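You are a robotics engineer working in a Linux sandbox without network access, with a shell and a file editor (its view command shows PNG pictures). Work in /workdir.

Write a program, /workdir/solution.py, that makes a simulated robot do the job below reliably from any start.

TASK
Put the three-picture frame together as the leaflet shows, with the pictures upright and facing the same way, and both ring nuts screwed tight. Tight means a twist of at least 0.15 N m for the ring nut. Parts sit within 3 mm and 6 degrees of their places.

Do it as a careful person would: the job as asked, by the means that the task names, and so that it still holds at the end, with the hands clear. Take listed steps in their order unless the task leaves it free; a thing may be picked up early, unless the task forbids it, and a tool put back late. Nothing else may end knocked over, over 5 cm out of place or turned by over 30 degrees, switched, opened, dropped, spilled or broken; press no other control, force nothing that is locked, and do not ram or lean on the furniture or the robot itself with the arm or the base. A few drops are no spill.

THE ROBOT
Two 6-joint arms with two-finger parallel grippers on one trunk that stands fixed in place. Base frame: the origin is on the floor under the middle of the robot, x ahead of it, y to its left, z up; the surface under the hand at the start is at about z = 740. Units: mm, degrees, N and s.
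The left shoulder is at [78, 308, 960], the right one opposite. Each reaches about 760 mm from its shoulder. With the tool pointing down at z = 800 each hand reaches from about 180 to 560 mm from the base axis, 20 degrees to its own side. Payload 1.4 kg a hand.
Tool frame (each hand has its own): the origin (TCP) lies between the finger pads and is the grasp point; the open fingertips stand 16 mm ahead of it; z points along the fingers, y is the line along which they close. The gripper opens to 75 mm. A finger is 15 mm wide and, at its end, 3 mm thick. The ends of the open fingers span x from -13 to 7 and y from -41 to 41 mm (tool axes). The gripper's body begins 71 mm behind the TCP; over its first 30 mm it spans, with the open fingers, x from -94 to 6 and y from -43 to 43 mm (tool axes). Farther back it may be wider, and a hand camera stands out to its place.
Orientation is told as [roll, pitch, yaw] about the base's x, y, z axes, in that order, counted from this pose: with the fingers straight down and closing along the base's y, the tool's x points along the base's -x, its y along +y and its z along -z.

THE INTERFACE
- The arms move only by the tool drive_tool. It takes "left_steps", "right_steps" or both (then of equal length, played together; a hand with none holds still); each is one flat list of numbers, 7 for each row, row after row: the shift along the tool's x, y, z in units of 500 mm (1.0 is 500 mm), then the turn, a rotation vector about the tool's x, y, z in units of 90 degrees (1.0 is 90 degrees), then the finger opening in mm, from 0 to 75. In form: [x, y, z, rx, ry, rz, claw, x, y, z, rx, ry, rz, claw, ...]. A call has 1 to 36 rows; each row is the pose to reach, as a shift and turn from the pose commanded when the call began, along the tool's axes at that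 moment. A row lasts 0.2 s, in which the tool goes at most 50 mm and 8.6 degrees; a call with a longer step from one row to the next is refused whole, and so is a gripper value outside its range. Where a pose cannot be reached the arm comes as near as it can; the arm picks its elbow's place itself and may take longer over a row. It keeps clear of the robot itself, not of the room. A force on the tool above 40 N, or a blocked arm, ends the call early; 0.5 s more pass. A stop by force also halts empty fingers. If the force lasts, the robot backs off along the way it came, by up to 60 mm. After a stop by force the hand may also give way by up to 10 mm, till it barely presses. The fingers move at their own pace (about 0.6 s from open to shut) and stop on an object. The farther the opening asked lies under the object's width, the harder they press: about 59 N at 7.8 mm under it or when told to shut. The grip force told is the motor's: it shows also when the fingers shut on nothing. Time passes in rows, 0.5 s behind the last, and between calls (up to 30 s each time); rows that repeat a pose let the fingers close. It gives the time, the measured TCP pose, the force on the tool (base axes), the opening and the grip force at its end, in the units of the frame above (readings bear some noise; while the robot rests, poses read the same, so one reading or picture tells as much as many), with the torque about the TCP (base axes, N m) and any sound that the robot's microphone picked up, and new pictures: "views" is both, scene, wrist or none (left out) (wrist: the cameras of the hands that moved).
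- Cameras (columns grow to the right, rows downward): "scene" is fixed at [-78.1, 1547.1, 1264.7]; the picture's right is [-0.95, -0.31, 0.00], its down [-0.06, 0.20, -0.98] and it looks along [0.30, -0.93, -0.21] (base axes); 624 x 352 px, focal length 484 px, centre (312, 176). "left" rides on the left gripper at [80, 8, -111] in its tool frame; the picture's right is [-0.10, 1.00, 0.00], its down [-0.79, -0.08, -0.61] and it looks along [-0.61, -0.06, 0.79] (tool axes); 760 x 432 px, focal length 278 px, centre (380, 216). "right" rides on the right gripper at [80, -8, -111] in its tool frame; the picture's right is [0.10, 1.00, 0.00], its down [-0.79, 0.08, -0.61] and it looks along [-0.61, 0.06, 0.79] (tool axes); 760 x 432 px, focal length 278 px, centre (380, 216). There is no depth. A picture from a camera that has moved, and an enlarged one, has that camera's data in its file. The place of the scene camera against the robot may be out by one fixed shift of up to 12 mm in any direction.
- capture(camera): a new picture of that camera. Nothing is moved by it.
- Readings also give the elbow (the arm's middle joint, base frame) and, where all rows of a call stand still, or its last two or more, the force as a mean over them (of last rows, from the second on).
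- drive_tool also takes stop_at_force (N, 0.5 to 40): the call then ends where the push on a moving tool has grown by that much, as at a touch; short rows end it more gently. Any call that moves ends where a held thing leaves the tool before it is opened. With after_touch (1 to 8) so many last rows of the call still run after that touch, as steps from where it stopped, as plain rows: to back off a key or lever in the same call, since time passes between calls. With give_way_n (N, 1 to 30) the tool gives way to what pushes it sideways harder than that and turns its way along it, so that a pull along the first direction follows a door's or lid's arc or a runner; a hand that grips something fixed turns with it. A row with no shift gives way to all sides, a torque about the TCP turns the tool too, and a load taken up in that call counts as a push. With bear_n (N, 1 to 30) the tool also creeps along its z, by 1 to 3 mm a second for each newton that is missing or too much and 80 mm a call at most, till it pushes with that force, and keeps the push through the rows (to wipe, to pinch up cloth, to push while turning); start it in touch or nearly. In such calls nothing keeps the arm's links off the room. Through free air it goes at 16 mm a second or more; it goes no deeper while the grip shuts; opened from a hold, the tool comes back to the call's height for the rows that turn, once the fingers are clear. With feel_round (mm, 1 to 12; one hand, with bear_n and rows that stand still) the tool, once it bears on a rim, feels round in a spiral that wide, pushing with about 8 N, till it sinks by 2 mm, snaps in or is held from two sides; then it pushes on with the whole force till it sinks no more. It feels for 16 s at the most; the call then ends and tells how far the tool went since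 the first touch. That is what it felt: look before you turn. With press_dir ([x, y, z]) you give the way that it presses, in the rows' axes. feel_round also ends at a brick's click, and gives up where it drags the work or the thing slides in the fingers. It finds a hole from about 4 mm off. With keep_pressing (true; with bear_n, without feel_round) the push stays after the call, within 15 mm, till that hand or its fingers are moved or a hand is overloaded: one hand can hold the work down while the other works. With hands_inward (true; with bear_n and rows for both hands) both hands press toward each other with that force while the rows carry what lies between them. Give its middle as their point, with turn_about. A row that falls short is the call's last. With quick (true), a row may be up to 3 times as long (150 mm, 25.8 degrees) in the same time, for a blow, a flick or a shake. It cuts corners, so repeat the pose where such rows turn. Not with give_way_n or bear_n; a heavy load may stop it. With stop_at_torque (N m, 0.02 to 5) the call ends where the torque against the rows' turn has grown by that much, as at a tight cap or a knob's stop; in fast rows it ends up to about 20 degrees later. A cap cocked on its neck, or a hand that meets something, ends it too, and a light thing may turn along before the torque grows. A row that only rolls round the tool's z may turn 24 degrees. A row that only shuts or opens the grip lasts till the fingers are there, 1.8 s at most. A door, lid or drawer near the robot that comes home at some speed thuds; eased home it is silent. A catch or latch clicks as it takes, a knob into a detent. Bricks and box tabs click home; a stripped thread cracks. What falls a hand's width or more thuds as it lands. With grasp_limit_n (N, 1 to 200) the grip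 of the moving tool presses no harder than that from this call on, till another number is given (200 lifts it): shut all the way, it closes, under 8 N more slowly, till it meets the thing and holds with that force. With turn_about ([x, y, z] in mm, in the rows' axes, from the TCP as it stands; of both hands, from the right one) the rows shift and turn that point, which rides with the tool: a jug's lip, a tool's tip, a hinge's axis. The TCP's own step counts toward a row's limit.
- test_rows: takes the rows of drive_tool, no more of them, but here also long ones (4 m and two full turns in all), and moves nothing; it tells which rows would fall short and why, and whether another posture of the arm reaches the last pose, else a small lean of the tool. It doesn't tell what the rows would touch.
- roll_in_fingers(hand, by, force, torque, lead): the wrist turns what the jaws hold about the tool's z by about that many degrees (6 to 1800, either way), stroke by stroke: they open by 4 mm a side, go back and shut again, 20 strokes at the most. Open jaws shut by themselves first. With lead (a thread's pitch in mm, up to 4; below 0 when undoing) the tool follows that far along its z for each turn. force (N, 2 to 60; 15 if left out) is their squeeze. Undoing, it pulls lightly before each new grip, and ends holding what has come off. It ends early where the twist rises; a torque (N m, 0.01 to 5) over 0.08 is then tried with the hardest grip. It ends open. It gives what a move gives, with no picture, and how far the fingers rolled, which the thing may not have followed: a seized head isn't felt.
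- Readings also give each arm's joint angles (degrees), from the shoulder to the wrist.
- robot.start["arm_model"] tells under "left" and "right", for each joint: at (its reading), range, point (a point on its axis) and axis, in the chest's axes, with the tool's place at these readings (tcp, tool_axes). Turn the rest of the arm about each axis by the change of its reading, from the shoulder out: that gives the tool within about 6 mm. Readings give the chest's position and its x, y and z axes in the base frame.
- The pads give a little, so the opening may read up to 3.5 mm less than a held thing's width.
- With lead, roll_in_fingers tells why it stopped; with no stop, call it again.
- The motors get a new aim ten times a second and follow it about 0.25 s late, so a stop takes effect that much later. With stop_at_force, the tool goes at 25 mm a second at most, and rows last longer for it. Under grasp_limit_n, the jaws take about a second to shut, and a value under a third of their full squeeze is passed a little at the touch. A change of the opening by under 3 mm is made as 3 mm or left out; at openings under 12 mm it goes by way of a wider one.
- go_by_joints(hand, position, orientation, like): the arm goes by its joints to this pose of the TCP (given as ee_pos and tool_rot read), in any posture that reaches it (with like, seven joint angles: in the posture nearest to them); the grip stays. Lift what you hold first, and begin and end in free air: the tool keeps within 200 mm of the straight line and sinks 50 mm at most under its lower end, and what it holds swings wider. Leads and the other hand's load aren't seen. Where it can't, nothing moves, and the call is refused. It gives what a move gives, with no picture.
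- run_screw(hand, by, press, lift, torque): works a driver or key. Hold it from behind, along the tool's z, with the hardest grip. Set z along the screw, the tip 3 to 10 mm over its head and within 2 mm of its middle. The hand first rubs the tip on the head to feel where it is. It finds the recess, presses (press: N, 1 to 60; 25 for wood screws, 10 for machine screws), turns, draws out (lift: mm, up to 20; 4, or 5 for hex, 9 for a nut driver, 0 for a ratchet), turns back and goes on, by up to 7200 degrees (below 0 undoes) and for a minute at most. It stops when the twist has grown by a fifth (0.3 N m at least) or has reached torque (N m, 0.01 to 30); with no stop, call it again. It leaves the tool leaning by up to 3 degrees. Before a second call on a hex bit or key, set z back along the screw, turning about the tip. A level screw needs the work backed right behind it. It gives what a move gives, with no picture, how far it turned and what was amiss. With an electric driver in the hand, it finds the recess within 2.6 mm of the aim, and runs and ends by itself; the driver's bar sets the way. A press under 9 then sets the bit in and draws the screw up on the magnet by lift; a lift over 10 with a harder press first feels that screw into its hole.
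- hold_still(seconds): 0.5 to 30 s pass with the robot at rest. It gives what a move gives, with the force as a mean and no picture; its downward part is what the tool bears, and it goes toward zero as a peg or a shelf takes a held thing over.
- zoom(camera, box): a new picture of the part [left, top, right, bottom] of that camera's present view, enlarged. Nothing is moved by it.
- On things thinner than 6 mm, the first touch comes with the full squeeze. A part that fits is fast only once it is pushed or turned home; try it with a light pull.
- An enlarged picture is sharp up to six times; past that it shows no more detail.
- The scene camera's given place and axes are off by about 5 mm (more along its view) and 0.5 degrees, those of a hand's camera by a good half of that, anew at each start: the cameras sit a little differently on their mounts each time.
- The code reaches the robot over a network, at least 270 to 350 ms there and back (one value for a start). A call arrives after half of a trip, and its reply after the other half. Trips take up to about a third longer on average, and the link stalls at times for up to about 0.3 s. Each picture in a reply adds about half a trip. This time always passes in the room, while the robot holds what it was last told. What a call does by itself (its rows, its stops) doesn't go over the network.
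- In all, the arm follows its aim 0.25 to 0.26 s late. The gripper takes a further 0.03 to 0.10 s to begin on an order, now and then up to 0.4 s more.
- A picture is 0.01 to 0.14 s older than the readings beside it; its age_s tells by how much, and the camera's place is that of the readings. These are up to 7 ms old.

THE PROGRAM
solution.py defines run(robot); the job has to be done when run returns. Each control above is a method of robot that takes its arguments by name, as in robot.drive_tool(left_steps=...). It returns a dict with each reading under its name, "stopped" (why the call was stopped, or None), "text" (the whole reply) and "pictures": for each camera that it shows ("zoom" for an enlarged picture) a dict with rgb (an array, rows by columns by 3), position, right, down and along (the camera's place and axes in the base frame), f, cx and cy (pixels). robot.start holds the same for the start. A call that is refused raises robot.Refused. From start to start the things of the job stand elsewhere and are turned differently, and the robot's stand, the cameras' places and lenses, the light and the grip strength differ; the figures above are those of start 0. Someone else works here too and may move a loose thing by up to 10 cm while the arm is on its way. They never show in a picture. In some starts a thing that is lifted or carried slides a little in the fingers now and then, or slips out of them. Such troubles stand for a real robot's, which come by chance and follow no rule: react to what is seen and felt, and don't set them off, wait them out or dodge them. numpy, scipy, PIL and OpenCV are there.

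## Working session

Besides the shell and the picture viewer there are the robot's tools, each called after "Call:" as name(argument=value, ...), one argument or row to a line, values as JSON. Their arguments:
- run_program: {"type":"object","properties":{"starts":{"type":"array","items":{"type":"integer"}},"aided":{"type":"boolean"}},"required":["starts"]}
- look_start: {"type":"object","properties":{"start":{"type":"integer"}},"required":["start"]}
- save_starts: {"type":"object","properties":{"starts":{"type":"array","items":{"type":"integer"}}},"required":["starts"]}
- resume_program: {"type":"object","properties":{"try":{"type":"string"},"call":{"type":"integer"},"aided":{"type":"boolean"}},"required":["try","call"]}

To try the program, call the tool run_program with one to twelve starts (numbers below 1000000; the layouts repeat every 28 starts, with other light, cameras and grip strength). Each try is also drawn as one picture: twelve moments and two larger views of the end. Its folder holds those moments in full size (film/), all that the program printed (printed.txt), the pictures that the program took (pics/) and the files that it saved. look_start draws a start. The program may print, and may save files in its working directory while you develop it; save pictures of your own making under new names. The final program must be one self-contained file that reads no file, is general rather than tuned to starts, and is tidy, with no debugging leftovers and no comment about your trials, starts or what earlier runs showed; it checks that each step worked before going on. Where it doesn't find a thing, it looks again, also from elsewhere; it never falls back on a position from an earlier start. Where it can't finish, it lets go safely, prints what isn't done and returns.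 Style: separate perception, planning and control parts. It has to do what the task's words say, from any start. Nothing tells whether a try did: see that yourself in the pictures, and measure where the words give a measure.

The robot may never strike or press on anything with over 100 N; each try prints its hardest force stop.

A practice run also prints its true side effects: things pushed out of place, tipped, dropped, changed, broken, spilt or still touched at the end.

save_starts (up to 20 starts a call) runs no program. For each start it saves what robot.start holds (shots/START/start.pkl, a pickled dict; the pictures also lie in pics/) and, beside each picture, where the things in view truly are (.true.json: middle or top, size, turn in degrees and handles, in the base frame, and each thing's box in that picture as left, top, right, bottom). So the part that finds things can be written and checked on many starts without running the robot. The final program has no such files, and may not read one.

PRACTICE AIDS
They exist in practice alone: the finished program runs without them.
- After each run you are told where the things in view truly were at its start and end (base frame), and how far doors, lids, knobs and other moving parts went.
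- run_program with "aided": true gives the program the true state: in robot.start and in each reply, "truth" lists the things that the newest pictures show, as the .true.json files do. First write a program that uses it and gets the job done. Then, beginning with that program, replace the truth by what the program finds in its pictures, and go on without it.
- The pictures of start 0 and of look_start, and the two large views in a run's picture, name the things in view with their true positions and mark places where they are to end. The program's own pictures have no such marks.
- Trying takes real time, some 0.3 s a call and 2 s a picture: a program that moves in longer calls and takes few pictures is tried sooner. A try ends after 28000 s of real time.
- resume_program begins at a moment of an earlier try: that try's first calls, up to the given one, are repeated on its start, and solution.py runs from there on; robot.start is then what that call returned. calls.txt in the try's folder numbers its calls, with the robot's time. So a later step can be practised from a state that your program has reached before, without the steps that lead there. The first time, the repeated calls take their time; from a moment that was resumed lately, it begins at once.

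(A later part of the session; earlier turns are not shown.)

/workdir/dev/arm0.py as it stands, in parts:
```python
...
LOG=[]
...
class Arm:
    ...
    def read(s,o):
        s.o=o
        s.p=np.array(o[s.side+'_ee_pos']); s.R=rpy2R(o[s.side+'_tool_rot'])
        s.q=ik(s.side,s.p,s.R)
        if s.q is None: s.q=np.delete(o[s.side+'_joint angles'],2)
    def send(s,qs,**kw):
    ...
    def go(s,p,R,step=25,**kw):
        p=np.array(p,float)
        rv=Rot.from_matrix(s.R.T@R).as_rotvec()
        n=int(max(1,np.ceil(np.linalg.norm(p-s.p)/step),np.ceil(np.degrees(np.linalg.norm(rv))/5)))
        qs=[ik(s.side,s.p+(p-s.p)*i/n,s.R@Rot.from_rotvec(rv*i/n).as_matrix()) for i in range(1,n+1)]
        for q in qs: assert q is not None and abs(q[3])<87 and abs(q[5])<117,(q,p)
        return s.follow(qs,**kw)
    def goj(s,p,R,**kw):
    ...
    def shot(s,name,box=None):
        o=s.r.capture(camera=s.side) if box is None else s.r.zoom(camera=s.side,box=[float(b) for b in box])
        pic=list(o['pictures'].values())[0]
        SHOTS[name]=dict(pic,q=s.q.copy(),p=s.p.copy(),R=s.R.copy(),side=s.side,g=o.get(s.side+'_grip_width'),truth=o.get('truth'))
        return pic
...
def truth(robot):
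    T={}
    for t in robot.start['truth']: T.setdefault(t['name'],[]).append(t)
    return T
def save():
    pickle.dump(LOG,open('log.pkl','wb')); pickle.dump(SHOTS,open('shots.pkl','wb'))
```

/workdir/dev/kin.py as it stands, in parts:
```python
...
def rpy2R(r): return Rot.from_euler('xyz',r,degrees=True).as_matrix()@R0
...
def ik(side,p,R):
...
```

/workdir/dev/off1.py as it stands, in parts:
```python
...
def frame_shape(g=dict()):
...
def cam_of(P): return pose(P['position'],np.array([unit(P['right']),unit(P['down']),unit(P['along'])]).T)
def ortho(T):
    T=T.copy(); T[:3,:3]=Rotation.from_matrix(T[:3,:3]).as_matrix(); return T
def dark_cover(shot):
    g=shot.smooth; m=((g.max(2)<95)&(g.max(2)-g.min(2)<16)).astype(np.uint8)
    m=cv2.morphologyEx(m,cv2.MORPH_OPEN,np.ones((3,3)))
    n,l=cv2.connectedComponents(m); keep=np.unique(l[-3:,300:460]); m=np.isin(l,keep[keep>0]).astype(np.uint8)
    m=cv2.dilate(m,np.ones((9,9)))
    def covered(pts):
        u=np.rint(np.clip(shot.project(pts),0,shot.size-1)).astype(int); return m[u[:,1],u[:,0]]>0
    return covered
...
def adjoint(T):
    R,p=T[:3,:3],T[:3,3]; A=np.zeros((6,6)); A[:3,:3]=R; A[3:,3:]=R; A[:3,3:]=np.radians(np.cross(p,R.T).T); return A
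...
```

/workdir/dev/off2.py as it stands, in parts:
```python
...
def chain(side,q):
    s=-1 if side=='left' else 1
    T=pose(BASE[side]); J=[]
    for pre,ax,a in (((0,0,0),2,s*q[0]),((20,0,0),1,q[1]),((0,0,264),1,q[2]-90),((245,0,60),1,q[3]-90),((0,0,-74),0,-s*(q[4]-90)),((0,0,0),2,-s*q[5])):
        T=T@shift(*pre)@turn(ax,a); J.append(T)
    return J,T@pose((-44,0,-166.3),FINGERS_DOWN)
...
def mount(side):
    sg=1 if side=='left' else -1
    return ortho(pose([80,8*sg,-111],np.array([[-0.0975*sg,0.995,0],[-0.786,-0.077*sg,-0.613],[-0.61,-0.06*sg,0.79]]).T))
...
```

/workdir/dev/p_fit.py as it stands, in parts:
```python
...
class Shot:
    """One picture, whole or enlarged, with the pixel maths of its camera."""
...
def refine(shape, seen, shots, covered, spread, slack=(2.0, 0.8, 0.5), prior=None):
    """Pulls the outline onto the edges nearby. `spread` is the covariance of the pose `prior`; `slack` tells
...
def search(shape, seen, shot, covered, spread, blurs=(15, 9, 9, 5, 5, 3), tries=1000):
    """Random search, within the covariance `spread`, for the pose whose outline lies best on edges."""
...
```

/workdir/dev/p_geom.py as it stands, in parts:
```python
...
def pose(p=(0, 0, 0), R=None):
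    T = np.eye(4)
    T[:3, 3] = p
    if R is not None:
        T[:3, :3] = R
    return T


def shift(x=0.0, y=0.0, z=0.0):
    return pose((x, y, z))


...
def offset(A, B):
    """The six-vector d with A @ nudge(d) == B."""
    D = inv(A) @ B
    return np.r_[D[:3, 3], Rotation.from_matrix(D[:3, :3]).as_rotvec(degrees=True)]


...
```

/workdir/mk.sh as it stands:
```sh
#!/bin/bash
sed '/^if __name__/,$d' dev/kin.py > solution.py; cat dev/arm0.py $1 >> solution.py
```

```bash
cd /workdir; cat dev/p_geom.py dev/p_fit.py
```

```text
"""Assembles the three-picture frame with two soft arms, guided by the hand cameras.

Units are mm and degrees; a pose is a 4 x 4 matrix in the base frame unless its name says otherwise.
"""
import cv2
import numpy as np
from scipy.spatial.transform import Rotation

# ======================================================================================
# Geometry
# ======================================================================================

EX, EY, EZ = np.eye(3)
FINGERS_DOWN = np.diag([-1.0, 1.0, -1.0])


def pose(p=(0, 0, 0), R=None):
    T = np.eye(4)
    T[:3, 3] = p
    if R is not None:
        T[:3, :3] = R
    return T


def shift(x=0.0, y=0.0, z=0.0):
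    return pose((x, y, z))


def turn(axis, degrees):
    """A pure rotation about the axis 0, 1 or 2."""
    c, s = np.cos(np.radians(degrees)), np.sin(np.radians(degrees))
    i, j = (axis + 1) % 3, (axis + 2) % 3
    T = np.eye(4)
    T[i, i], T[i, j], T[j, i], T[j, j] = c, -s, s, c
    return T


def inv(T):
    return pose(-T[:3, :3].T @ T[:3, 3], T[:3, :3].T)


def apply(T, points):
    return np.asarray(points, float) @ T[:3, :3].T + T[:3, 3]


def nudge(d):
    """The pose of a six-vector: shift, then rotation vector in degrees."""
    return pose(d[:3], cv2.Rodrigues(np.radians(np.asarray(d[3:6], float)))[0])


def offset(A, B):
    """The six-vector d with A @ nudge(d) == B."""
    D = inv(A) @ B
    return np.r_[D[:3, 3], Rotation.from_matrix(D[:3, :3]).as_rotvec(degrees=True)]


def blend(A, B, part):
    return A @ nudge(offset(A, B) * part)


def unit(v):
    return v / np.maximum(np.linalg.norm(v, axis=-1, keepdims=True), 1e-9)


def yaw_of(T):
    return np.degrees(np.arctan2(T[1, 0], T[0, 0]))


def tilt_of(T):
    return np.degrees(np.arccos(np.clip(T[2, 2], -1, 1)))


def wrap(degrees, period=360.0):
    return (degrees + period / 2) % period - period / 2


def upright(x, y, z, yaw=0.0):
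    return shift(x, y, z) @ turn(2, yaw)


def box_corners(low, high):
    return np.array([[x, y, z] for x in (low[0], high[0]) for y in (low[1], high[1]) for z in (low[2], high[2])], float)


# ======================================================================================
# Perception: fitting outlines of known shapes to pictures
# ======================================================================================

# The way in which the colour changes on leaving a thing across its edge; ANY has no fixed way.
ANY, DARK, TEAL, BRASS, GOLD, PALE = range(6)
TINTS = np.array([[0, 0, 0], [0.4, 0.4, 0.2], [0.7, -0.28, -0.28], [-0.25, -0.25, 0.8], [-0.5, -0.5, 0.3],
                  [-0.15, -0.3, -0.55]], np.float32)
OPPONENT = np.array([[1 / 3, 0.8, 0.4], [1 / 3, -0.8, 0.4], [1 / 3, 0.0, -0.8]], np.float32)


class Shot:
    """One picture, whole or enlarged, with the pixel maths of its camera."""

    def __init__(self, picture):
        self.rgb = np.asarray(picture["rgb"])[..., :3]
        self.f = float(picture["f"])
        self.centre = np.array([picture["cx"], picture["cy"]], float) - 0.5
        self.size = np.array(self.rgb.shape[1::-1], float)
        self.smooth = cv2.GaussianBlur(self.rgb.astype(np.float32), (0, 0), 0.7)
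        self._edge_maps = {}

    def project(self, points):
        return self.f * points[..., :2] / np.maximum(points[..., 2:], 1.0) + self.centre

    def rays(self, pixels):
        pixels = np.asarray(pixels, float)
        return np.concatenate([(pixels - self.centre) / self.f, np.ones(pixels.shape[:-1] + (1,))], -1)

    def inside(self, pixels, margin=0.0):
        return np.all((pixels >= margin) & (pixels <= self.size - 1 - margin), axis=-1)

    def lookup(self, image, pixels):
        u = np.rint(np.clip(pixels, 0, self.size - 1)).astype(int)
        return image[u[..., 1], u[..., 0]]

    def edge_maps(self, tint, blur):
        """For twelve outward directions: how well an edge of this tint is supported within `blur` pixels."""
        if (tint, 0) not in self._edge_maps:
            image = cv2.GaussianBlur(self.smooth, (0, 0), 0.7)
            value = image.mean(2) if tint == ANY else image @ TINTS[tint]
            gx, gy = (cv2.Sobel(value, cv2.CV_32F, i, 1 - i, scale=0.125) for i in (1, 0))
            size = np.hypot(gx, gy) + 1e-6
            contrast = (size / (cv2.blur(image.mean(2), (7, 7)) + 25)) ** 2
            strength = contrast / (contrast + 0.035 ** 2)
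            agree = [(gx * np.float32(np.cos(a)) + gy * np.float32(np.sin(a))) / size for a in np.arange(12) * np.pi / 6]
            self._edge_maps[tint, 0] = [(255 * strength * (c if tint == ANY else np.maximum(c, 0)) ** 6).astype(np.uint8)
                                        for c in agree]
        if (tint, blur) not in self._edge_maps:
            reach = np.ones((blur | 1, blur | 1), np.uint8)
            self._edge_maps[tint, blur] = np.array([cv2.GaussianBlur(cv2.dilate(m, reach), (0, 0), blur / 2)
                                                    for m in self._edge_maps[tint, 0]])
        return self._edge_maps[tint, blur]


class Shape:
    """Straight edges and cylinders that show in a picture, and the boxes that hide what lies behind them."""

    def __init__(self):
        self.edges, self.cylinders, self.boxes = [], [], []

    def ridge(self, a, b, face, other, tint, crease=ANY):
        """A convex edge between two faces; `crease` is its tint where both show, or None if it is not to be used."""
        self.edges.append((np.array([a, b], float), np.array([face, other], float), tint, crease, False))

    def mark(self, a, b, face, outward, tint):
        """A border within one face, or of a face whose neighbour does not matter."""
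        self.edges.append((np.array([a, b], float), np.array([face, outward], float), tint, tint, True))

    def prism(self, corners, z0, z1, tint, crease=ANY, bottom=True):
        """A prism over a counter-clockwise polygon."""
        corners = np.c_[corners, np.zeros(len(corners))]
        sides = np.cross(unit(np.roll(corners, -1, 0) - corners), EZ)
        for k, (a, b) in enumerate(zip(corners, np.roll(corners, -1, 0))):
            self.ridge(a + z1 * EZ, b + z1 * EZ, EZ, sides[k], tint, crease)
            if bottom:
                self.ridge(a + z0 * EZ, b + z0 * EZ, -EZ, sides[k], tint, crease)
            if np.cross(sides[k - 1], sides[k])[2] > 0:
                self.ridge(a + z0 * EZ, a + z1 * EZ, sides[k - 1], sides[k], tint, crease)

    def cylinder(self, a, b, radius, tint):
        self.cylinders.append((np.array(a, float), np.array(b, float), radius, tint))

    def solid(self, low, high):
        self.boxes.append((np.array(low, float), np.array(high, float)))

    def outline(self, eye):
        """The edges seen from this point: their ends, ordered so that the outside lies to the left, and tints."""
        found = []
        for ends, faces, tint, crease, flat in self.edges:
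            facing = faces @ unit(eye - ends.mean(0))
            if flat:
                if facing[0] > 0.1:
                    found.append((ends, faces[1], tint))
            elif facing.min() > 0.05:
                if crease is not None:
                    found.append((ends, faces[1], crease))
            elif facing.max() > 0.03:
                found.append((ends, faces.sum(0), tint))
        for a, b, radius, tint in self.cylinders:
            axis = unit(b - a)
            toward = eye - a - axis * (axis @ (eye - a))
            near = min(radius / np.linalg.norm(toward), 0.99)
            for sign in (-1, 1):
                out = radius * (near * unit(toward) + sign * np.sqrt(1 - near ** 2) * np.cross(axis, unit(toward)))
                found.append((np.array([a + out, b + out]), out, tint))
        return [(ends if np.cross(ends[1] - ends[0], ends[0] - eye) @ out > 0 else ends[::-1], tint)
                for ends, out, tint in found]

    def hides(self, eye, points, grow=-0.4):
        """Which of the points lie behind one of the boxes, seen from the eye."""
        ray = points - eye
        ray = np.where(np.abs(ray) < 1e-6, 1e-6, ray)
        hidden = np.zeros(len(points), bool)
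        for low, high in self.boxes:
            a, b = (low - grow - eye) / ray, (high + grow - eye) / ray
            enter, leave = np.minimum(a, b).max(1), np.maximum(a, b).min(1)
            hidden |= (enter < leave) & (enter < 1) & (leave > 0)
        return hidden


def visible_pieces(shape, seen, shot, covered, length):
    """Cuts the outline of a shape, at the pose `seen` in the camera, into pieces of about `length` pixels."""
    eye = inv(seen)[:3, 3]
    pieces, tints = [np.zeros((0, 2, 3))], []
    for (a, b), tint in shape.outline(eye):
        ends = apply(seen, [a, b])
        span = shot.f * np.linalg.norm(np.cross(unit(ends[0]), unit(ends[1])))
        if ends[:, 2].max() < 20 or span < 4:
            continue
        trim = min(0.2, (1.5 + shot.f / 600) / span)
        points = a + (b - a) * np.linspace(trim, 1 - trim, min(int(span / length) + 1, 200) + 1)[:, None]
        pieces.append(np.stack([points[:-1], points[1:]], 1))
        tints += [tint] * (len(points) - 1)
    pieces = np.concatenate(pieces)
    points = pieces.reshape(-1, 3)
    in_camera = apply(seen, points)
    good = (in_camera[:, 2] > 20) & shot.inside(shot.project(in_camera), 3) & ~shape.hides(eye, points)
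    good[good] = ~covered(in_camera[good])
    good = good.reshape(-1, 2).all(1)
    return pieces[good], np.array(tints, int)[good]


def outward(ends):
    return unit(ends[..., 1, :] - ends[..., 0, :]) @ np.array([[0.0, -1.0], [1.0, 0.0]])


def pixel_jacobian(shot, seen, points, normals):
    """Pixels that each point moves along its normal for a unit nudge of the shape."""
    c = apply(seen, points)
    pull = shot.f / c[:, 2:] * np.c_[normals, -(normals * c[:, :2]).sum(1) / c[:, 2]] @ seen[:3, :3]
    return np.c_[pull, np.radians(np.cross(points, pull))]


def edge_candidates(shot, ends, tints, reach, count=4):
    """The strongest edges across each piece: their outward distances from it in pixels and their strengths."""
    along = np.linspace(0, 1, 10)[None, :, None, None]
    across = np.arange(-reach - 2, reach + 2.01, 0.5)
    grid = (ends[:, None, None, 0] * (1 - along) + ends[:, None, None, 1] * along
            + across[:, None] * outward(ends)[:, None, None])
    flat = grid.reshape(-1, len(across), 2).astype(np.float32)
    strip = cv2.remap(shot.smooth, flat[..., 0], flat[..., 1], cv2.INTER_CUBIC, borderMode=cv2.BORDER_REPLICATE)
    profile = strip.reshape(len(ends), 10, -1, 3).mean(1)
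    profile = cv2.GaussianBlur(profile, (0, 1), sigmaX=1.0 if shot.f < 500 else 2.0, borderType=cv2.BORDER_REPLICATE)
    change = profile[:, 2:] - profile[:, :-2]
    slope = np.where(tints[:, None] == ANY, np.linalg.norm(change @ OPPONENT, axis=2),
                     np.einsum("nwc,nc->nw", change, TINTS[tints]))
    left, mid, right = slope[:, :-2], slope[:, 1:-1], slope[:, 2:]
    size = np.where((mid > left) & (mid >= right) & (mid > 0), mid / (profile[:, 2:-2].mean(2) + 25), 0)
    where = across[2:-2] + 0.25 * (left - right) / np.minimum(left - 2 * mid + right, -1e-6)
    best = np.argsort(-size, axis=1)[:, :count]
    size = np.take_along_axis(size, best, 1)
    return np.where(size > 0, np.take_along_axis(where, best, 1), 0), size ** 2 / (size ** 2 + 0.022 ** 2)


class Fit:
    """A shape's pose in the camera, the information (inverse covariance) that the pictures gave about it,
    the share of its outline that was found, and the number of pieces in that outline."""

    def __init__(self, seen, information, support, pieces):
        self.seen, self.information, self.support, self.pieces = seen, information, support, pieces


def refine(shape, seen, shots, covered, spread, slack=(2.0, 0.8, 0.5), prior=None):
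    """Pulls the outline onto the edges nearby. `spread` is the covariance of the pose `prior`; `slack` tells
    how far off, in mm, edges are looked for in each round."""
    prior = seen if prior is None else prior
    stiffness = np.linalg.inv(spread)
    fit = Fit(seen, np.zeros((6, 6)), 0.0, 0)
    for give in slack:
        rows = []
        for shot in shots:
            pieces, tints = visible_pieces(shape, seen, shot, covered, 14 * (shot.f / 278) ** 0.5)
            if len(pieces):
                ends = shot.project(apply(seen, pieces))
                per_mm = shot.f / apply(seen, pieces.mean(1))[:, 2]
                where, strength = edge_candidates(shot, ends, tints, int(np.clip(2.5 * give * np.median(per_mm), 3, 40)))
                rows.append((pixel_jacobian(shot, seen, pieces.mean(1), outward(ends)), where, strength,
                             np.hypot(0.35, 0.08 * per_mm), give * per_mm))
        if not rows:
            break
        J, where, strength, noise, width = (np.concatenate(part) for part in zip(*rows))
        home, step = offset(seen, prior), np.zeros(6)
        for part in np.linspace(0, 1, 10):
            sigma = np.maximum(width, 1.5 * noise) ** (1 - part) * (1.5 * noise) ** part
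            weight = strength * np.exp(-0.5 * ((where - (J @ step)[:, None]) / sigma[:, None]) ** 2)
            weight /= weight.sum(1, keepdims=True) + 0.15
            scaled = weight * (1.5 / sigma[:, None]) ** 2
            information = J.T @ (scaled.sum(1)[:, None] * J)
            step = np.linalg.solve(information + stiffness, J.T @ (scaled * where).sum(1) + stiffness @ home)
        seen = seen @ nudge(step)
        fit = Fit(seen, information, float(weight.sum(1).mean() / 0.87), len(J))
    return fit


def search(shape, seen, shot, covered, spread, blurs=(15, 9, 9, 5, 5, 3), tries=1000):
    """Random search, within the covariance `spread`, for the pose whose outline lies best on edges."""
    rng = np.random.default_rng(0)
    pieces, tints = visible_pieces(shape, seen, shot, covered, 10)
    if len(pieces) < 4:
        return seen
    keep = np.unique(np.linspace(0, len(pieces) - 1, 160).astype(int))
    pieces, tints = pieces[keep], tints[keep]
    stiffness = np.linalg.inv(spread)
    steps = rng.multivariate_normal(np.zeros(6), spread, 3 * tries)
    for blur in blurs:
        R = seen[:3, :3] @ Rotation.from_rotvec(steps[:, 3:], degrees=True).as_matrix()
        moved = pieces.reshape(-1, 3) @ R.transpose(0, 2, 1) + apply(seen, steps[:, :3])[:, None]
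        ends = shot.project(moved).reshape(len(steps), -1, 2, 2)
        normals, middle = outward(ends), ends.mean(2)
        direction = np.rint(np.arctan2(normals[..., 1], normals[..., 0]) * 6 / np.pi).astype(int) % 12
        u = np.rint(np.clip(middle, 0, shot.size - 1)).astype(int)
        hits = np.zeros(direction.shape)
        for tint in np.unique(tints):
            k = tints == tint
            hits[:, k] = shot.edge_maps(tint, blur)[direction[:, k], u[:, k, 1], u[:, k, 0]] / 255
        score = np.where(shot.inside(middle), hits, 0.25).mean(1) - 0.004 * np.einsum("ni,ij,nj->n", steps, stiffness, steps)
        elite = steps[np.argsort(-score)[:40]]
        scatter = rng.multivariate_normal(np.zeros(6), 0.5 * np.cov(elite.T) + 1e-3 * spread, tries)
        parents = elite[(40 * rng.random(tries) ** 2).astype(int)]
        steps = np.r_[elite, parents + scatter * rng.choice([0.3, 1.0], (tries, 1))]
    return seen @ nudge(elite[0])
```

```bash
cd /workdir; cat dev/off1.py dev/off2.py; cat dev/e4.py
```

```text
import pickle,sys,glob
exec(open('dev/p_geom.py').read()); exec(open('dev/p_fit.py').read())
np.set_printoptions(precision=2,suppress=True,linewidth=200)
FG=dict(rod=142,r=2.7,s1=40.7,s2=122.1,sx=10.5,sy=9.5,w=17,bz=-2.6,hz=-6.5,hin=17.8,top=98,lean=0)
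def frame_shape(g=dict()):
    G=dict(FG); G.update(g)
    s=Shape(); w=G['w']
    for k in (-1,1):
        s.ridge([k*w,-150,0],[k*w,150,0],EZ,k*EX,DARK,None)
        s.ridge([-w,k*150,0],[w,k*150,0],EZ,k*EY,DARK,None)
        s.mark([k*w,-140,G['bz']],[k*w,140,G['bz']],k*EX,EZ,GOLD)
        s.mark([k*G['hin'],-148,G['hz']],[k*G['hin'],148,G['hz']],k*EX,-EZ,DARK)
        s.cylinder([0,k*G['rod'],3],[0,k*(G['rod']+G['lean']),84],G['r'],BRASS)
        for y in (-G['s2'],-G['s1'],G['s1'],G['s2']):
            s.mark([k*G['sx'],y-G['sy'],0],[k*G['sx'],y+G['sy'],0],EZ,k*EX,DARK)
            s.mark([-G['sx'],y+k*G['sy'],0],[G['sx'],y+k*G['sy'],0],EZ,k*EY,DARK)
    return s
def cam_of(P): return pose(P['position'],np.array([unit(P['right']),unit(P['down']),unit(P['along'])]).T)
def ortho(T):
    T=T.copy(); T[:3,:3]=Rotation.from_matrix(T[:3,:3]).as_matrix(); return T
def dark_cover(shot):
    g=shot.smooth; m=((g.max(2)<95)&(g.max(2)-g.min(2)<16)).astype(np.uint8)
    m=cv2.morphologyEx(m,cv2.MORPH_OPEN,np.ones((3,3)))
    n,l=cv2.connectedComponents(m); keep=np.unique(l[-3:,300:460]); m=np.isin(l,keep[keep>0]).astype(np.uint8)
    m=cv2.dilate(m,np.ones((9,9)))
    def covered(pts):
        u=np.rint(np.clip(shot.project(pts),0,shot.size-1)).astype(int); return m[u[:,1],u[:,0]]>0
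    return covered
def draw(shot,shape,seen,covered,img=None,z=1,col=(0,255,0)):
    if img is None: img=cv2.resize(shot.rgb,None,fx=z,fy=z,interpolation=cv2.INTER_CUBIC)
    for e in (shot.project(apply(seen,visible_pieces(shape,seen,shot,covered,8)[0]))+0.5)*z-0.5:
        cv2.line(img,tuple(np.rint(e[0]*16).astype(int)),tuple(np.rint(e.mean(0)*16).astype(int)),col,1,cv2.LINE_AA,4)
    return img
def tile(ims,cols,name='view/a.png'):
    h=max(i.shape[0] for i in ims); w=max(i.shape[1] for i in ims)
    m=np.zeros((h*((len(ims)+cols-1)//cols),w*cols,3),np.uint8)
    for k,i in enumerate(ims): m[k//cols*h:k//cols*h+i.shape[0],k%cols*w:k%cols*w+i.shape[1]]=i
    cv2.imwrite(name,m[...,::-1])
def adjoint(T):
    R,p=T[:3,:3],T[:3,3]; A=np.zeros((6,6)); A[:3,:3]=R; A[3:,3:]=R; A[:3,3:]=np.radians(np.cross(p,R.T).T); return A
def bundle(make,G,free,views,rounds=4,lens=True,give=1.0):
    """views: dicts with shots, seen, cov, group. Solves shape numbers, poses, and focal length per group."""
    from scipy.linalg import solve
    G=dict(G); groups=sorted({v['group'] for v in views}); nf=len(free); nl=2*len(groups)
    for it in range(rounds):
        H=np.zeros((nf+nl,nf+nl)); b=np.zeros(nf+nl); tot=[]
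        sh=make(G); shs=[make({**G,k:G[k]+1e-3}) for k in free]
        for v in views:
            f=refine(sh,v['seen'],v['shots'],v['cov'],v.get('spread',np.eye(6)*100),(give,0.5)); v['seen']=seen=f.seen; v['fit']=f
            Js=[];rs=[];ws=[]
            for shot in v['shots']:
                L=14*(shot.f/278)**.5
                pc,ti=visible_pieces(sh,seen,shot,v['cov'],L)
                if not len(pc): continue
                ends=shot.project(apply(seen,pc)); n=outward(ends); per=shot.f/apply(seen,pc.mean(1))[:,2]
                wh,st=edge_candidates(shot,ends,ti,int(np.clip(2*np.median(per),3,30))); noise=np.hypot(.35,.08*per)
                w=st*np.exp(-.5*(wh/(3*noise[:,None]))**2); k=w.argmax(1); i=np.arange(len(k)); r=wh[i,k]; w=w[i,k]/noise**2
                J=np.zeros((len(r),nf+nl+6)); J[:,-6:]=pixel_jacobian(shot,seen,pc.mean(1),n)
                for j,s2 in enumerate(shs):
                    p2,_=visible_pieces(s2,seen,shot,v['cov'],L)
                    if len(p2)==len(pc): J[:,j]=((shot.project(apply(seen,p2)).mean(1)-ends.mean(1))*n).sum(1)/1e-3
                u=ends.mean(1)-shot.centre; gi=nf+2*groups.index(v['group'])
                J[:,gi]=(u*n).sum(1)/100; J[:,gi+1]=(u*n).sum(1)*(u**2).sum(1)/shot.f**2/100
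                Js.append(J); rs.append(r); ws.append(w)
            J=np.concatenate(Js); r=np.concatenate(rs); w=np.concatenate(ws); tot.append(np.sqrt((w*r*r).sum()/w.sum()))
            A=J.T@(w[:,None]*J); c=J.T@(w*r); K=np.linalg.inv(A[-6:,-6:]+np.eye(6)*1e-2)
            H+=A[:-6,:-6]-A[:-6,-6:]@K@A[-6:,:-6]; b+=c[:-6]-A[:-6,-6:]@K@c[-6:]
        H+=np.diag([0.3]*nf+[0.01 if lens else 1e6]*nl); x=np.linalg.solve(H,b); sd=np.sqrt(np.diag(np.linalg.inv(H)))
        for j,k in enumerate(free): G[k]+=x[j]
        print('rms %.3f sup %.3f'%(np.mean(tot),np.mean([v['fit'].support for v in views])),' '.join('%s=%.2f(%.2f)'%(k,G[k],sd[j]) for j,k in enumerate(free)))
    if lens: print('lens %',[(g,x[nf+2*i:nf+2*i+2],sd[nf+2*i:nf+2*i+2]) for i,g in enumerate(groups)])
    return G
if __name__=='__main__':
    import time
    out={}
    for d,h in (('runs/007_start2',(415,-130)),('runs/007_start10',(465,20)),('runs/007_start4',(515,-130))):
        S=pickle.load(open(d+'/shots.pkl','rb')); F=shift(*h,773); sh=frame_shape(); ims=[]
        for n,P in S.items():
            if 'fing' in n: continue
            t0=time.time()
            shot=Shot(P); C=ortho(cam_of(P)); seen=inv(C)@F; cov=dark_cover(shot)
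            tool=pose(P['p'],P['R']); A=adjoint(inv(F)@tool)
            spread=A@np.diag([5,5,5,2.5,2.5,2.5])**2@A.T
            s=search(sh,seen,shot,cov,spread)
            f=refine(sh,s,[shot],cov,spread,(3,1.5,0.8),seen)
            Ct=F@inv(f.seen); tt=Ct@inv(C)@tool
            print(d[-2:],n,'sup %.2f'%f.support,f.pieces,'q',P['q'],'dp',tt[:3,3]-tool[:3,3],'dr',tool[:3,:3]@offset(tool,tt)[3:],'%.1f'%(time.time()-t0))
            out[d,n]=dict(q=P['q'],tool=tool,C=C,seen=f.seen,info=f.information,sup=f.support,F=F,side=P['side'])
            ims.append(draw(shot,sh,f.seen,cov)[::-1,::-1])
        tile(ims[1::5][:9],3,f'view/{d[5:]}.png')
    pickle.dump(out,open('dev/pnp.pkl','wb'))
exec(open('dev/off1.py').read().split("if __name__")[0])
from scipy.optimize import least_squares
BASE={'left':np.array([60.,300,960]),'right':np.array([60.,-300,960])}
def chain(side,q):
    s=-1 if side=='left' else 1
    T=pose(BASE[side]); J=[]
    for pre,ax,a in (((0,0,0),2,s*q[0]),((20,0,0),1,q[1]),((0,0,264),1,q[2]-90),((245,0,60),1,q[3]-90),((0,0,-74),0,-s*(q[4]-90)),((0,0,0),2,-s*q[5])):
        T=T@shift(*pre)@turn(ax,a); J.append(T)
    return J,T@pose((-44,0,-166.3),FINGERS_DOWN)
def torques(side,q):
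    J,T=chain(side,q); s=-1 if side=='left' else 1
    ms=[(1,(0,0,132),1.2),(2,(125,0,55),1.0),(3,(20,0,-50),0.45),(4,(0,0,-35),0.4),(5,(-10,0,-70),0.7)]
    tau=np.zeros(6)
    for j,(ax,sg) in enumerate(((2,s),(1,1),(1,1),(1,1),(0,-s),(2,-s))):
        for k,c,m in ms:
            if k>=j: tau[j]+=sg*J[j][:3,ax]@np.cross(apply(J[k],c)-J[j][:3,3],[0,0,-9.81*m])/1000
    return tau
def mount(side):
    sg=1 if side=='left' else -1
    return ortho(pose([80,8*sg,-111],np.array([[-0.0975*sg,0.995,0],[-0.786,-0.077*sg,-0.613],[-0.61,-0.06*sg,0.79]]).T))
if __name__=='__main__':
  D=pickle.load(open('dev/pnp.pkl','rb'))
  for run in sorted({k[0] for k in D}):
    for side in BASE:
        V=[(k[1],v) for k,v in D.items() if k[0]==run and v['side']==side and v['sup']>0.8]
        if len(V)<8: continue
        for v in V: v[1]['tau']=torques(side,v[1]['q'])
        def pred(x,v):
            q=v['q']+x[:6]+x[12:18]*v['tau']+x[18:24]*np.tanh(v['tau']/0.05)
            return inv(chain(side,q)[1]@mount(side)@nudge(x[6:12]))@v['F']
        sig=np.r_[[3]*6,[3]*3,[.5]*3,[.3,.3,.3,1,1,1],[.5]*6]
        def res(x):
            r=[]
            for n,v in V:
                cov=np.linalg.inv(v['info']+np.eye(6)*1e-3)*4+np.diag([.3]*3+[.1]*3)**2
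                r.append(np.linalg.cholesky(np.linalg.inv(cov)).T@offset(v['seen'],pred(x,v)))
            return np.r_[np.concatenate(r),x/sig]
        r=least_squares(res,np.zeros(24),loss='soft_l1')
        print(run,side,len(V),'cost',round(r.cost,1)); print('  off',r.x[:6],'cam',r.x[6:12],'\n  flex',r.x[12:18],'play',r.x[18:])
        E=np.array([offset(v['seen'],pred(r.x,v)) for n,v in V]); print('  rms',np.sqrt((E**2).mean(0)),'max',np.abs(E).max(0))
        if side=='left' and '10' in run[-2:]:
            for (n,v),e in zip(V,E): print('     ',n,e,v['tau'])
def ok(side,p,R):
    q=ik(side,p,R)
    return q is not None and abs(q[3])<84 and abs(q[5])<112 and 10<q[4]<170 and q[2]>25 and q[1]<100
def run(robot):
  try:
    T=truth(robot); h=np.array(T['foot rail'][0]['centre']); h[2]=773
    A={s:Arm(robot,s) for s in ('left','right')}
    rng=np.random.default_rng(int(h[0]+h[1]))
    for side,other in (('right','left'),('left','right')):
        sg=1 if side=='left' else -1
        A[other].goj([250,-sg*450,980],rpy2R([0,0,0]))
        a=A[side]
        a.shot(side+'_fing',[270,140,490,265])
        poses=[]
        while len(poses)<22:
            R=rpy2R([rng.uniform(-15,15),rng.uniform(-45,15),rng.uniform(-110,110)])
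            d=R@np.array([-0.3,0,0.95]); c=h+[0,rng.uniform(-60,60),0]-d*rng.uniform(220,330)
            p=c-R@[80,0,-111]
            if p[2]>905 and c[2]>920 and p[0]<h[0]+60 and ok(side,p,R) and (p+R@[-94,0,-44])[2]>905: poses.append((ik(side,p,R)[5],p,R))
        poses.sort(key=lambda t:t[0])
        for i,(_,p,R) in enumerate(poses):
            a.goj(p,R); a.shot(f'{side}_{i}')
            if i%5==2:
                a.go(p+[5,5,8],R); a.go(p,R); a.shot(f'{side}_{i}b')
        a.goj([330,sg*250,1000],rpy2R([0,0,0]))
  finally: save()
```

```bash
cd /workdir; sed -i 's/^FG=.*/FG=dict(rod=141.2,r=2.1,s1=40.57,s2=121.6,sx=10.35,sy=9.33,w=17.1,bz=-1.9,hz=-5.1,hin=19.5,top=98,lean=0.1)/' dev/off1.py; time python3 dev/off1.py > dev/pnp.txt; time python3 dev/off2.py
```

```text
runs/007_start10 left 26 cost 138.1
  off [ 1.12 -3.01  6.95 -2.75  2.59  3.4 ] cam [-1.19 -1.7   3.84  0.26  0.15  0.12] 
  flex [ 0.    0.12 -0.8   0.9   0.46 -0.03] play [-0.   -0.06  0.08 -0.11  0.24 -0.16]
  rms [1.38 2.33 3.47 0.79 0.53 0.29] max [ 5.16 10.84 15.39  3.02  1.4   1.01]
      left_0 [ 2.52 -0.23 -0.12 -0.34 -0.39  0.24] [ 0.    9.78  5.46  0.31  0.21 -0.  ]
      left_1 [ 0.47 -1.75 -3.11 -0.59 -0.49  0.2 ] [ 0.   10.77  5.49  0.33 -0.02  0.01]
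      left_2 [ 0.21 -0.52 -2.18 -0.4  -0.64  0.2 ] [ 0.   10.78  5.21  0.18 -0.12  0.01]
      left_2b [-0.09 -0.65 -2.27 -0.27 -0.64  0.15] [ 0.   10.86  5.19  0.16 -0.13  0.01]
      left_3 [-2.22 -1.24  0.01  0.17 -0.19 -0.04] [ 0.   11.32  5.47  0.33  0.11  0.  ]
      left_4 [ 0.16 -1.37 -5.07 -1.07 -0.82  0.18] [ 0.   11.55  5.17  0.15 -0.1   0.01]
      left_5 [-0.72  1.26  1.26  0.63  0.08  0.  ] [0.   7.4  5.7  0.75 0.19 0.01]
      left_6 [  5.16 -10.84 -15.39  -3.02  -0.99  -1.01] [0.   8.34 5.77 0.61 0.03 0.01]
      left_7 [-0.16 -0.58 -0.18  0.05 -0.15 -0.19] [0.   7.53 5.72 0.75 0.19 0.  ]
      left_7b [ 1.29  1.43  0.01  0.12 -0.17  0.06] [0.   7.53 5.71 0.75 0.2  0.  ]
      left_8 [-0.97  1.    4.21  1.22 -0.    0.44] [ 0.   11.47  5.15  0.24 -0.04  0.  ]
      left_9 [-0.51  0.91  1.48  0.93 -0.06  0.46] [ 0.   11.17  5.39  0.26 -0.08  0.01]
      left_10 [-1.6  -1.63 -0.72  0.6  -0.38 -0.04] [ 0.    9.81  5.59  0.44 -0.08  0.01]
      left_11 [-0.42  1.27  1.77  0.71 -0.39  0.4 ] [ 0.   11.65  5.42  0.34 -0.06  0.01]
      left_12 [-1.66 -1.13 -0.88 -0.05 -0.47 -0.28] [ 0.   11.23  5.45  0.4   0.09 -0.01]
      left_12b [ 0.64  0.58 -0.39 -0.09 -0.42  0.08] [ 0.   11.24  5.44  0.4   0.09 -0.01]
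      left_13 [ 0.22  0.25 -0.92  0.69 -0.83  0.33] [ 0.    7.75  5.73  0.74 -0.14  0.01]
      left_14 [-0.26 -0.45 -0.24 -0.15 -0.39 -0.17] [ 0.   11.19  5.47  0.34  0.13 -0.02]
      left_15 [ 0.14  1.22 -0.53 -0.11 -0.35  0.08] [ 0.   11.74  5.52  0.39  0.12 -0.02]
      left_16 [ 0.09 -0.52  0.32 -0.18 -0.38 -0.3 ] [ 0.    9.1   5.58  0.42  0.13 -0.02]
      left_17 [ 0.25  0.34  0.07 -0.16 -0.44  0.1 ] [ 0.   10.95  5.49  0.35  0.09 -0.01]
      left_17b [ 0.75  1.21 -0.43 -0.02 -0.48  0.15] [ 0.   10.97  5.48  0.33  0.09 -0.01]
      left_18 [-0.74  0.48  0.22 -0.36 -0.42 -0.1 ] [ 0.   11.56  5.26  0.14  0.2  -0.01]
      left_19 [-0.56 -0.83 -0.19  0.89 -1.4   0.14] [ 0.    7.58  5.62  0.68 -0.25  0.  ]
      left_20 [-0.56 -0.26  1.4  -0.45  0.06 -0.22] [ 0.    9.71  5.45  0.3   0.12 -0.01]
      left_21 [ 0.34  0.2   0.82 -0.28 -0.12 -0.03] [ 0.    9.94  5.47  0.31  0.03 -0.01]
runs/007_start10 right 26 cost 84.5
  off [ 0.91 -0.8   2.26 -1.92  1.57 -1.01] cam [ 3.29 -0.01 -0.79 -0.21 -0.12 -0.37] 
  flex [ 0.    0.04 -0.17  0.61  0.45  0.04] play [ 0.   -0.02  0.05 -0.05  0.04  0.23]
  rms [0.7  0.99 1.05 0.32 0.41 0.15] max [1.31 3.72 2.94 1.27 0.94 0.41]
runs/007_start2 left 25 cost 227.1
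  off [-1.51  1.27 -1.16  1.65 -0.84  0.36] cam [-1.51  2.38  5.69  0.33 -0.08  0.03] 
  flex [ 0.    0.    0.09  0.78 -0.3   0.02] play [ 0.    0.03 -0.03  0.04  0.05  0.1 ]
  rms [1.63 1.77 2.92 0.44 0.54 0.16] max [ 6.36  6.17 11.76  1.25  1.53  0.4 ]
runs/007_start2 right 25 cost 109.8
  off [-0.4  -2.19  0.61 -2.58 -1.02  0.81] cam [-1.23 -0.84  0.01  0.3  -0.22 -0.04] 
  flex [0.   0.14 0.32 0.02 0.84 0.02] play [ 0.   -0.05  0.02  0.04  0.08  0.09]
  rms [0.94 1.35 1.99 0.6  0.53 0.23] max [2.42 3.44 7.66 2.1  1.31 0.52]
runs/007_start4 right 26 cost 148.1
  off [ 0.11  2.72 -6.16  1.85  1.13 -1.53] cam [-1.17  2.52  1.93  0.14 -0.2  -0.12] 
  flex [-0.   -0.11  0.86 -0.13 -2.97 -0.02] play [-0.    0.06 -0.08  0.09  0.19 -0.1 ]
  rms [1.03 1.31 2.08 0.78 0.36 0.24] max [2.72 2.58 8.86 3.45 0.74 0.71]
real	1m8.051s
user	1m26.321s
sys	0m2.607s

real	0m12.680s
user	0m12.795s
sys	0m0.062s
```

View /workdir/start0/pics/000_scene.png

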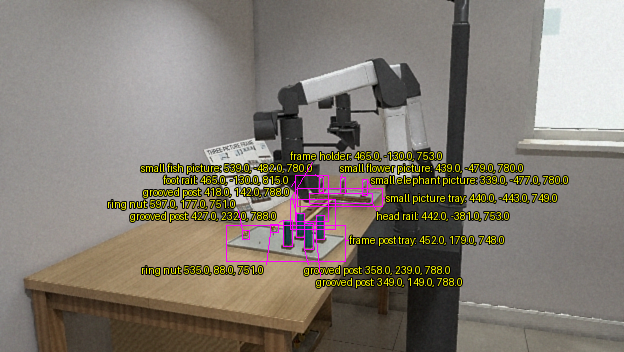

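```bash
cd /workdir; python3 - <<'E'
import pickle,numpy as np
S=pickle.load(open('shots/0/start.pkl','rb'))
print({k:v for k,v in S['pictures']['left'].items() if k!='rgb'})
print([k for k in S])
print(repr(S['left_ee_pos']),repr(S['left_tool_rot']),repr(S['left_joint angles']),S['left_elbow'])
E
cat > dev/e5.py <<'E'
def run(robot):
  try:
    T=truth(robot); h=np.array(T['foot rail'][0]['centre']); h[2]=773
    a=Arm(robot,'right')
    R=Rot.from_euler('x',25,degrees=True).as_matrix()@rpy2R([0,0,90])
    a.goj(h+[0,0,170],R); a.go(h+[0,20,100],R)
    u=ik('right',a.cp,a.cR)
    for j in range(6):
        seq=[2.5]+[0.08]*6+[-0.4]*3+[-0.1]*14+[0.4]*2+[0.1]*14+[-2.5]
        for i,d in enumerate(seq):
            u=u.copy(); u[j]+=d*(1 if j<4 else 1.5); o=a.send([u]*(3 if abs(d)>1 else 1))
            LOG.append((j,u,a.q,np.delete(o['right_joint angles'],2),a.p,o['right_force']))
            if i%3==0: a.shot(f'{j}_{i}')
  finally: save()
E
./mk.sh dev/e5.py
```

```text
{'position': array([ 205.2,  434.3, 1087. ]), 'right': array([0.0942, 0.9955, 0.0097]), 'down': array([ 0.7903, -0.0807,  0.6074]), 'along': array([ 0.6054, -0.0495, -0.7944]), 'f': 277.6, 'cx': 380.0, 'cy': 216.0, 'age_s': 0.072}
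['stopped', 'text', 'time', 'left_ee_pos', 'left_tool_rot', 'left_force', 'left_moment', 'left_grip_width', 'left_gripper_force', 'left_joint angles', 'left_elbow', 'right_ee_pos', 'right_tool_rot', 'right_force', 'right_moment', 'right_grip_width', 'right_gripper_force', 'right_joint angles', 'right_elbow', 'chest position', 'chest axes', 'pictures', 'arm_model']
[284.8, 428.3, 976.1] [0.6, 0.4, 0.2] [-25.1, 5.6, 0.0, 99.6, 74.8, 90.7, -25.0] [102.0, 318.9, 1222.9]
```

Call:
run_program(
  starts=[10],
  aided=true,
)

```text
start 10: the program ran to its end; ended at 293 s after 332 calls; force stops 0; side effects: none; picture: runs/008_start10/film.png
truly, at the start (base frame, mm): grooved post middle [351.0, 401.0, 788.0], turned -89.0 degrees; grooved post middle [352.0, 311.0, 788.0], turned -89.0 degrees; grooved post middle [421.0, 402.0, 788.0], turned -89.0 degrees; grooved post middle [422.0, 312.0, 788.0], turned -89.0 degrees; small flower picture middle [438.0, -348.0, 780.0], turned -87.0 degrees; small elephant picture middle [338.0, -352.0, 780.0], turned -87.0 degrees; small fish picture middle [538.0, -343.0, 780.0], turned -87.0 degrees; head rail middle [434.0, -250.0, 753.0], turned 3.0 degrees; ring nut middle [562.0, 218.0, 746.0], turned -179.0 degrees; ring nut middle [539.0, 367.0, 751.0], turned -123.0 degrees; foot rail middle [465.0, 20.0, 815.0], turned -90.0 degrees; frame holder middle [465.0, 20.0, 753.0], turned -90.0 degrees; frame post tray middle [452.0, 353.0, 748.0], turned -89.0 degrees; small picture tray middle [437.0, -312.0, 749.0], turned -87.0 degrees
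truly, at the end (base frame, mm): grooved post middle [351.0, 401.0, 788.0], turned -89.0 degrees; grooved post middle [352.0, 311.0, 788.0], turned -89.0 degrees; grooved post middle [421.0, 402.0, 788.0], turned -89.0 degrees; grooved post middle [422.0, 312.0, 788.0], turned -89.0 degrees; small flower picture middle [438.0, -348.0, 780.0], turned -87.0 degrees; small elephant picture middle [338.0, -352.0, 780.0], turned -87.0 degrees; small fish picture middle [538.0, -343.0, 780.0], turned -87.0 degrees; head rail middle [434.0, -250.0, 753.0], turned 3.0 degrees; ring nut middle [562.0, 218.0, 746.0], turned -179.0 degrees; ring nut middle [539.0, 367.0, 751.0], turned -123.0 degrees; foot rail middle [465.0, 20.0, 815.0], turned -90.0 degrees; frame holder middle [465.0, 20.0, 753.0], turned -90.0 degrees; picture frame leaflet middle [747.0, 124.0, 873.0], turned -90.0 degrees; frame post tray middle [452.0, 353.0, 748.0], turned -89.0 degrees; small picture tray middle [437.0, -312.0, 749.0], turned -87.0 degrees
 r t 4.5 to [465.  20. 943.] err [-2.4 -2.7  1.7] dq [-0.04 -1.14  1.7  -0.29  0.18  0.14] off [-0.21  1.84 -2.35  0.74 -0.53 -0.49] 
 r t 6.1 to [465.  40. 873.] err [-0.6 -1.2 -3.7] dq [-0.   -0.07  0.92 -0.59  0.19  0.  ] off [ 0.25  1.23 -0.27  0.14  0.16  0.35]
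```

```bash
cd /workdir; cat > dev/off3.py <<'E'
exec(open('dev/off2.py').read().rsplit("if __name__",1)[0])
d='runs/008_start10'; L=[l for l in pickle.load(open(d+'/log.pkl','rb')) if isinstance(l[0],int)]; S=pickle.load(open(d+'/shots.pkl','rb'))
F=shift(465,20,773); sh=frame_shape(); n=len(L)//6; prev=None
for j in range(6):
    l=L[j*n:(j+1)*n]; q0=l[0][3]
    print('joint',j,q0)
    print(' cmd ',' '.join('%5.2f'%(x[1][j]-q0[j]) for x in l))
    print(' ik  ',' '.join('%5.2f'%(x[2][j]-q0[j]) for x in l))
    out=[]
    for i in range(0,n,3):
        P=S[f'{j}_{i}']; shot=Shot(P); C=ortho(cam_of(P)); seen=inv(C)@F; cov=dark_cover(shot)
        tool=pose(P['p'],P['R']); A=adjoint(inv(F)@tool); spread=A@np.diag([5,5,5,2.5,2.5,2.5])**2@A.T
        if prev is None: s=search(sh,seen,shot,cov,spread)
        else: s=inv(C@prev)@F
        f=refine(sh,s,[shot],cov,spread,(3,1.5,0.8),seen); Ct=F@inv(f.seen); prev=inv(C)@Ct
        if i==0: C0,Ct0,s0=C,Ct,f.seen
        # joint changes explaining the read and the seen camera motion
        q=l[0][2]; J=np.array([offset(chain('right',q)[1]@mount('right'),chain('right',q+np.eye(6)[k]*.01)[1]@mount('right'))/.01 for k in range(6)]).T
        dr=np.linalg.solve(J,offset(C0,C))
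        B=-adjoint(inv(s0))@J; e=offset(s0,f.seen)-B@dr; W=f.information
        x=np.linalg.solve(B.T@W@B+np.diag([1 if k==j else 400 for k in range(6)]),B.T@W@e)
        out.append((dr[j],x[j],f.support))
    print(' read',' '.join('%5.2f            '%o[0] for o in out))
    print(' t-r ',' '.join('%5.2f            '%o[1] for o in out))
E
python3 dev/off3.py | cut -c1-260
```

```text
joint 0 [ 39.9  55.9  48.5  60.7  70.6 -49.7]
 cmd   0.25  0.33  0.41  0.49  0.57  0.65  0.73  0.33 -0.07 -0.47 -0.57 -0.67 -0.77 -0.87 -0.97 -1.07 -1.17 -1.27 -1.37 -1.47 -1.57 -1.67 -1.77 -1.87 -1.47 -1.07 -0.97 -0.87 -0.77 -0.67 -0.57 -0.47 -0.37 -0.27 -0.17 -0.07  0.03  0.13  0.23  0.33 -2.17
 ik   -0.03 -0.02  0.00  0.05  0.12  0.24  0.30  0.09 -0.02 -0.22 -0.45 -0.46 -0.54 -0.60 -0.69 -0.85 -0.92 -1.02 -1.17 -1.22 -1.32 -1.47 -1.53 -1.57 -1.48 -1.28 -1.27 -1.16 -1.12 -1.05 -0.87 -0.82 -0.73 -0.64 -0.45 -0.39 -0.30 -0.24 -0.13 -0.03 -1.96
 read  0.00              0.11              0.34             -0.20             -0.52             -0.85             -1.13             -1.45             -1.44             -1.12             -0.81             -0.62             -0.26              0.03            
 t-r   0.00             -0.01             -0.01              0.32              0.31              0.32              0.29              0.33              0.20             -0.02             -0.03             -0.02             -0.01             -0.02            
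joint 1 [ 37.9  57.7  48.8  60.3  70.6 -49.5]
 cmd   1.39  1.47  1.55  1.63  1.71  1.79  1.87  1.47  1.07  0.67  0.57  0.47  0.37  0.27  0.17  0.07 -0.03 -0.13 -0.23 -0.33 -0.43 -0.53 -0.63 -0.73 -0.33  0.07  0.17  0.27  0.37  0.47  0.57  0.67  0.77  0.87  0.97  1.07  1.17  1.27  1.37  1.47 -1.03
 ik   -0.12  0.09  0.45  0.37  0.38  0.76  0.64  0.99  1.03  0.91  0.96  0.96  0.92  0.91  0.86  0.84  0.82  0.85  0.70  0.70  0.29  0.36  0.35  0.19  0.01  0.00  0.06  0.05  0.08  0.23  0.23  0.23  0.17  0.36  0.39  0.30  0.39  0.31  0.57  0.47  0.38
 read -0.00              0.51              0.76              0.92              0.94              0.87              0.88              0.40              0.14              0.16              0.14              0.31              0.43              0.57            
 t-r   0.00              0.01              0.01              0.09              0.10              0.12              0.09              0.12              0.09              0.05              0.06              0.04              0.00              0.03            
joint 2 [ 37.8  57.6  49.7  61.1  70.6 -49.4]
 cmd   0.92  1.00  1.08  1.16  1.24  1.32  1.40  1.00  0.60  0.20  0.10  0.00 -0.10 -0.20 -0.30 -0.40 -0.50 -0.60 -0.70 -0.80 -0.90 -1.00 -1.10 -1.20 -0.80 -0.40 -0.30 -0.20 -0.10  0.00  0.10  0.20  0.30  0.40  0.50  0.60  0.70  0.80  0.90  1.00 -1.50
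 ik    0.14  0.37  0.72  0.96  1.25  1.57  1.54  1.45  1.54  0.70  0.80  0.52  0.31  0.48  0.41  0.43  0.24 -0.66 -0.36 -0.75 -0.62 -0.60 -0.24 -0.50 -0.11  0.17  0.60  0.75  1.06  1.10  1.17  1.16  1.05  1.14  1.00  0.96  0.91  1.30  1.42  1.50 -1.15
 read  0.00              1.11              1.54              0.56              0.33              0.04             -0.65             -0.68             -0.42              0.47              0.97              1.15              1.20              1.23            
 t-r   0.00              0.02              0.01              0.03              0.02              0.01             -0.01              0.02              0.01              0.02              0.02             -0.04             -0.04              0.02            
joint 3 [ 37.7  56.8  48.3  63.1  70.6 -49.5]
 cmd   0.23  0.31  0.39  0.47  0.55  0.63  0.71  0.31 -0.09 -0.49 -0.59 -0.69 -0.79 -0.89 -0.99 -1.09 -1.19 -1.29 -1.39 -1.49 -1.59 -1.69 -1.79 -1.89 -1.49 -1.09 -0.99 -0.89 -0.79 -0.69 -0.59 -0.49 -0.39 -0.29 -0.19 -0.09  0.01  0.11  0.21  0.31 -2.19
 ik   -0.07 -0.06 -0.09 -0.16  0.66  0.73  0.73  0.75  0.17 -0.20 -0.20 -0.22 -0.98 -1.04 -1.02 -0.84 -0.91 -1.74 -1.79 -1.61 -1.59 -1.59 -1.76 -1.74 -1.68 -1.58 -1.69 -1.59 -1.45 -1.45 -1.43 -0.47 -0.28 -0.57 -0.57 -0.51 -0.53 -0.37 -0.41 -0.41 -1.34
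 read  0.00             -0.14              0.57             -0.31             -1.02             -0.86             -1.75             -1.73             -1.75             -1.59             -1.48             -0.54             -0.54             -0.50            
 t-r   0.00             -0.03             -0.08             -0.01              0.00              0.02             -0.05             -0.04             -0.06              0.01              0.04             -0.04             -0.07             -0.04            
joint 4 [ 37.8  56.6  49.2  60.4  74.1 -49.4]
 cmd   0.38  0.50  0.62  0.74  0.86  0.98  1.10  0.50 -0.10 -0.70 -0.85 -1.00 -1.15 -1.30 -1.45 -1.60 -1.75 -1.90 -2.05 -2.20 -2.35 -2.50 -2.65 -2.80 -2.20 -1.60 -1.45 -1.30 -1.15 -1.00 -0.85 -0.70 -0.55 -0.40 -0.25 -0.10  0.05  0.20  0.35  0.50 -3.25
 ik    0.03  0.01  0.01  0.24  0.22  0.36  0.49  0.35  0.23 -0.21 -0.20 -0.69 -0.68 -0.68 -0.69 -1.25 -1.25 -1.27 -1.76 -1.76 -1.75 -1.77 -2.26 -2.16 -2.19 -1.99 -1.99 -1.85 -1.71 -1.48 -1.57 -1.20 -0.93 -0.93 -0.79 -0.79 -0.77 -0.14 -0.15 -0.15 -2.95
 read  0.00              0.16              0.47             -0.21             -0.74             -1.25             -1.72             -1.75             -2.21             -1.84             -1.53             -0.87             -0.76             -0.10            
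 t-r   0.00             -0.05             -0.07              0.13              0.15              0.16              0.12              0.17              0.17              0.04             -0.03              0.02             -0.03             -0.01            
joint 5 [ 37.7  56.5  48.5  61.   71.1 -46.1]
 cmd   0.35  0.47  0.59  0.71  0.83  0.95  1.07  0.47 -0.13 -0.73 -0.88 -1.03 -1.18 -1.33 -1.48 -1.63 -1.78 -1.93 -2.08 -2.23 -2.38 -2.53 -2.68 -2.83 -2.23 -1.63 -1.48 -1.33 -1.18 -1.03 -0.88 -0.73 -0.58 -0.43 -0.28 -0.13  0.02  0.17  0.32  0.47 -3.28
 ik   -0.03  0.19  0.20  0.19  0.19  0.20  0.80  0.71  0.37 -0.28 -0.28 -0.28 -0.92 -0.92 -0.92 -0.92 -0.92 -1.55 -1.55 -1.55 -1.70 -2.18 -2.17 -2.32 -2.27 -2.00 -2.00 -1.69 -1.69 -1.54 -1.54 -1.27 -1.10 -0.92 -0.72 -0.72 -0.39 -0.42 -0.16 -0.01 -2.73
 read -0.00              0.24              0.76             -0.31             -0.99             -0.99             -1.54             -2.20             -2.27             -1.66             -1.49             -0.89             -0.41             -0.00            
 t-r   0.00             -0.05             -0.00              0.08              0.10              0.09              0.08              0.09              0.03             -0.02             -0.01             -0.01              0.01              0.01            
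```

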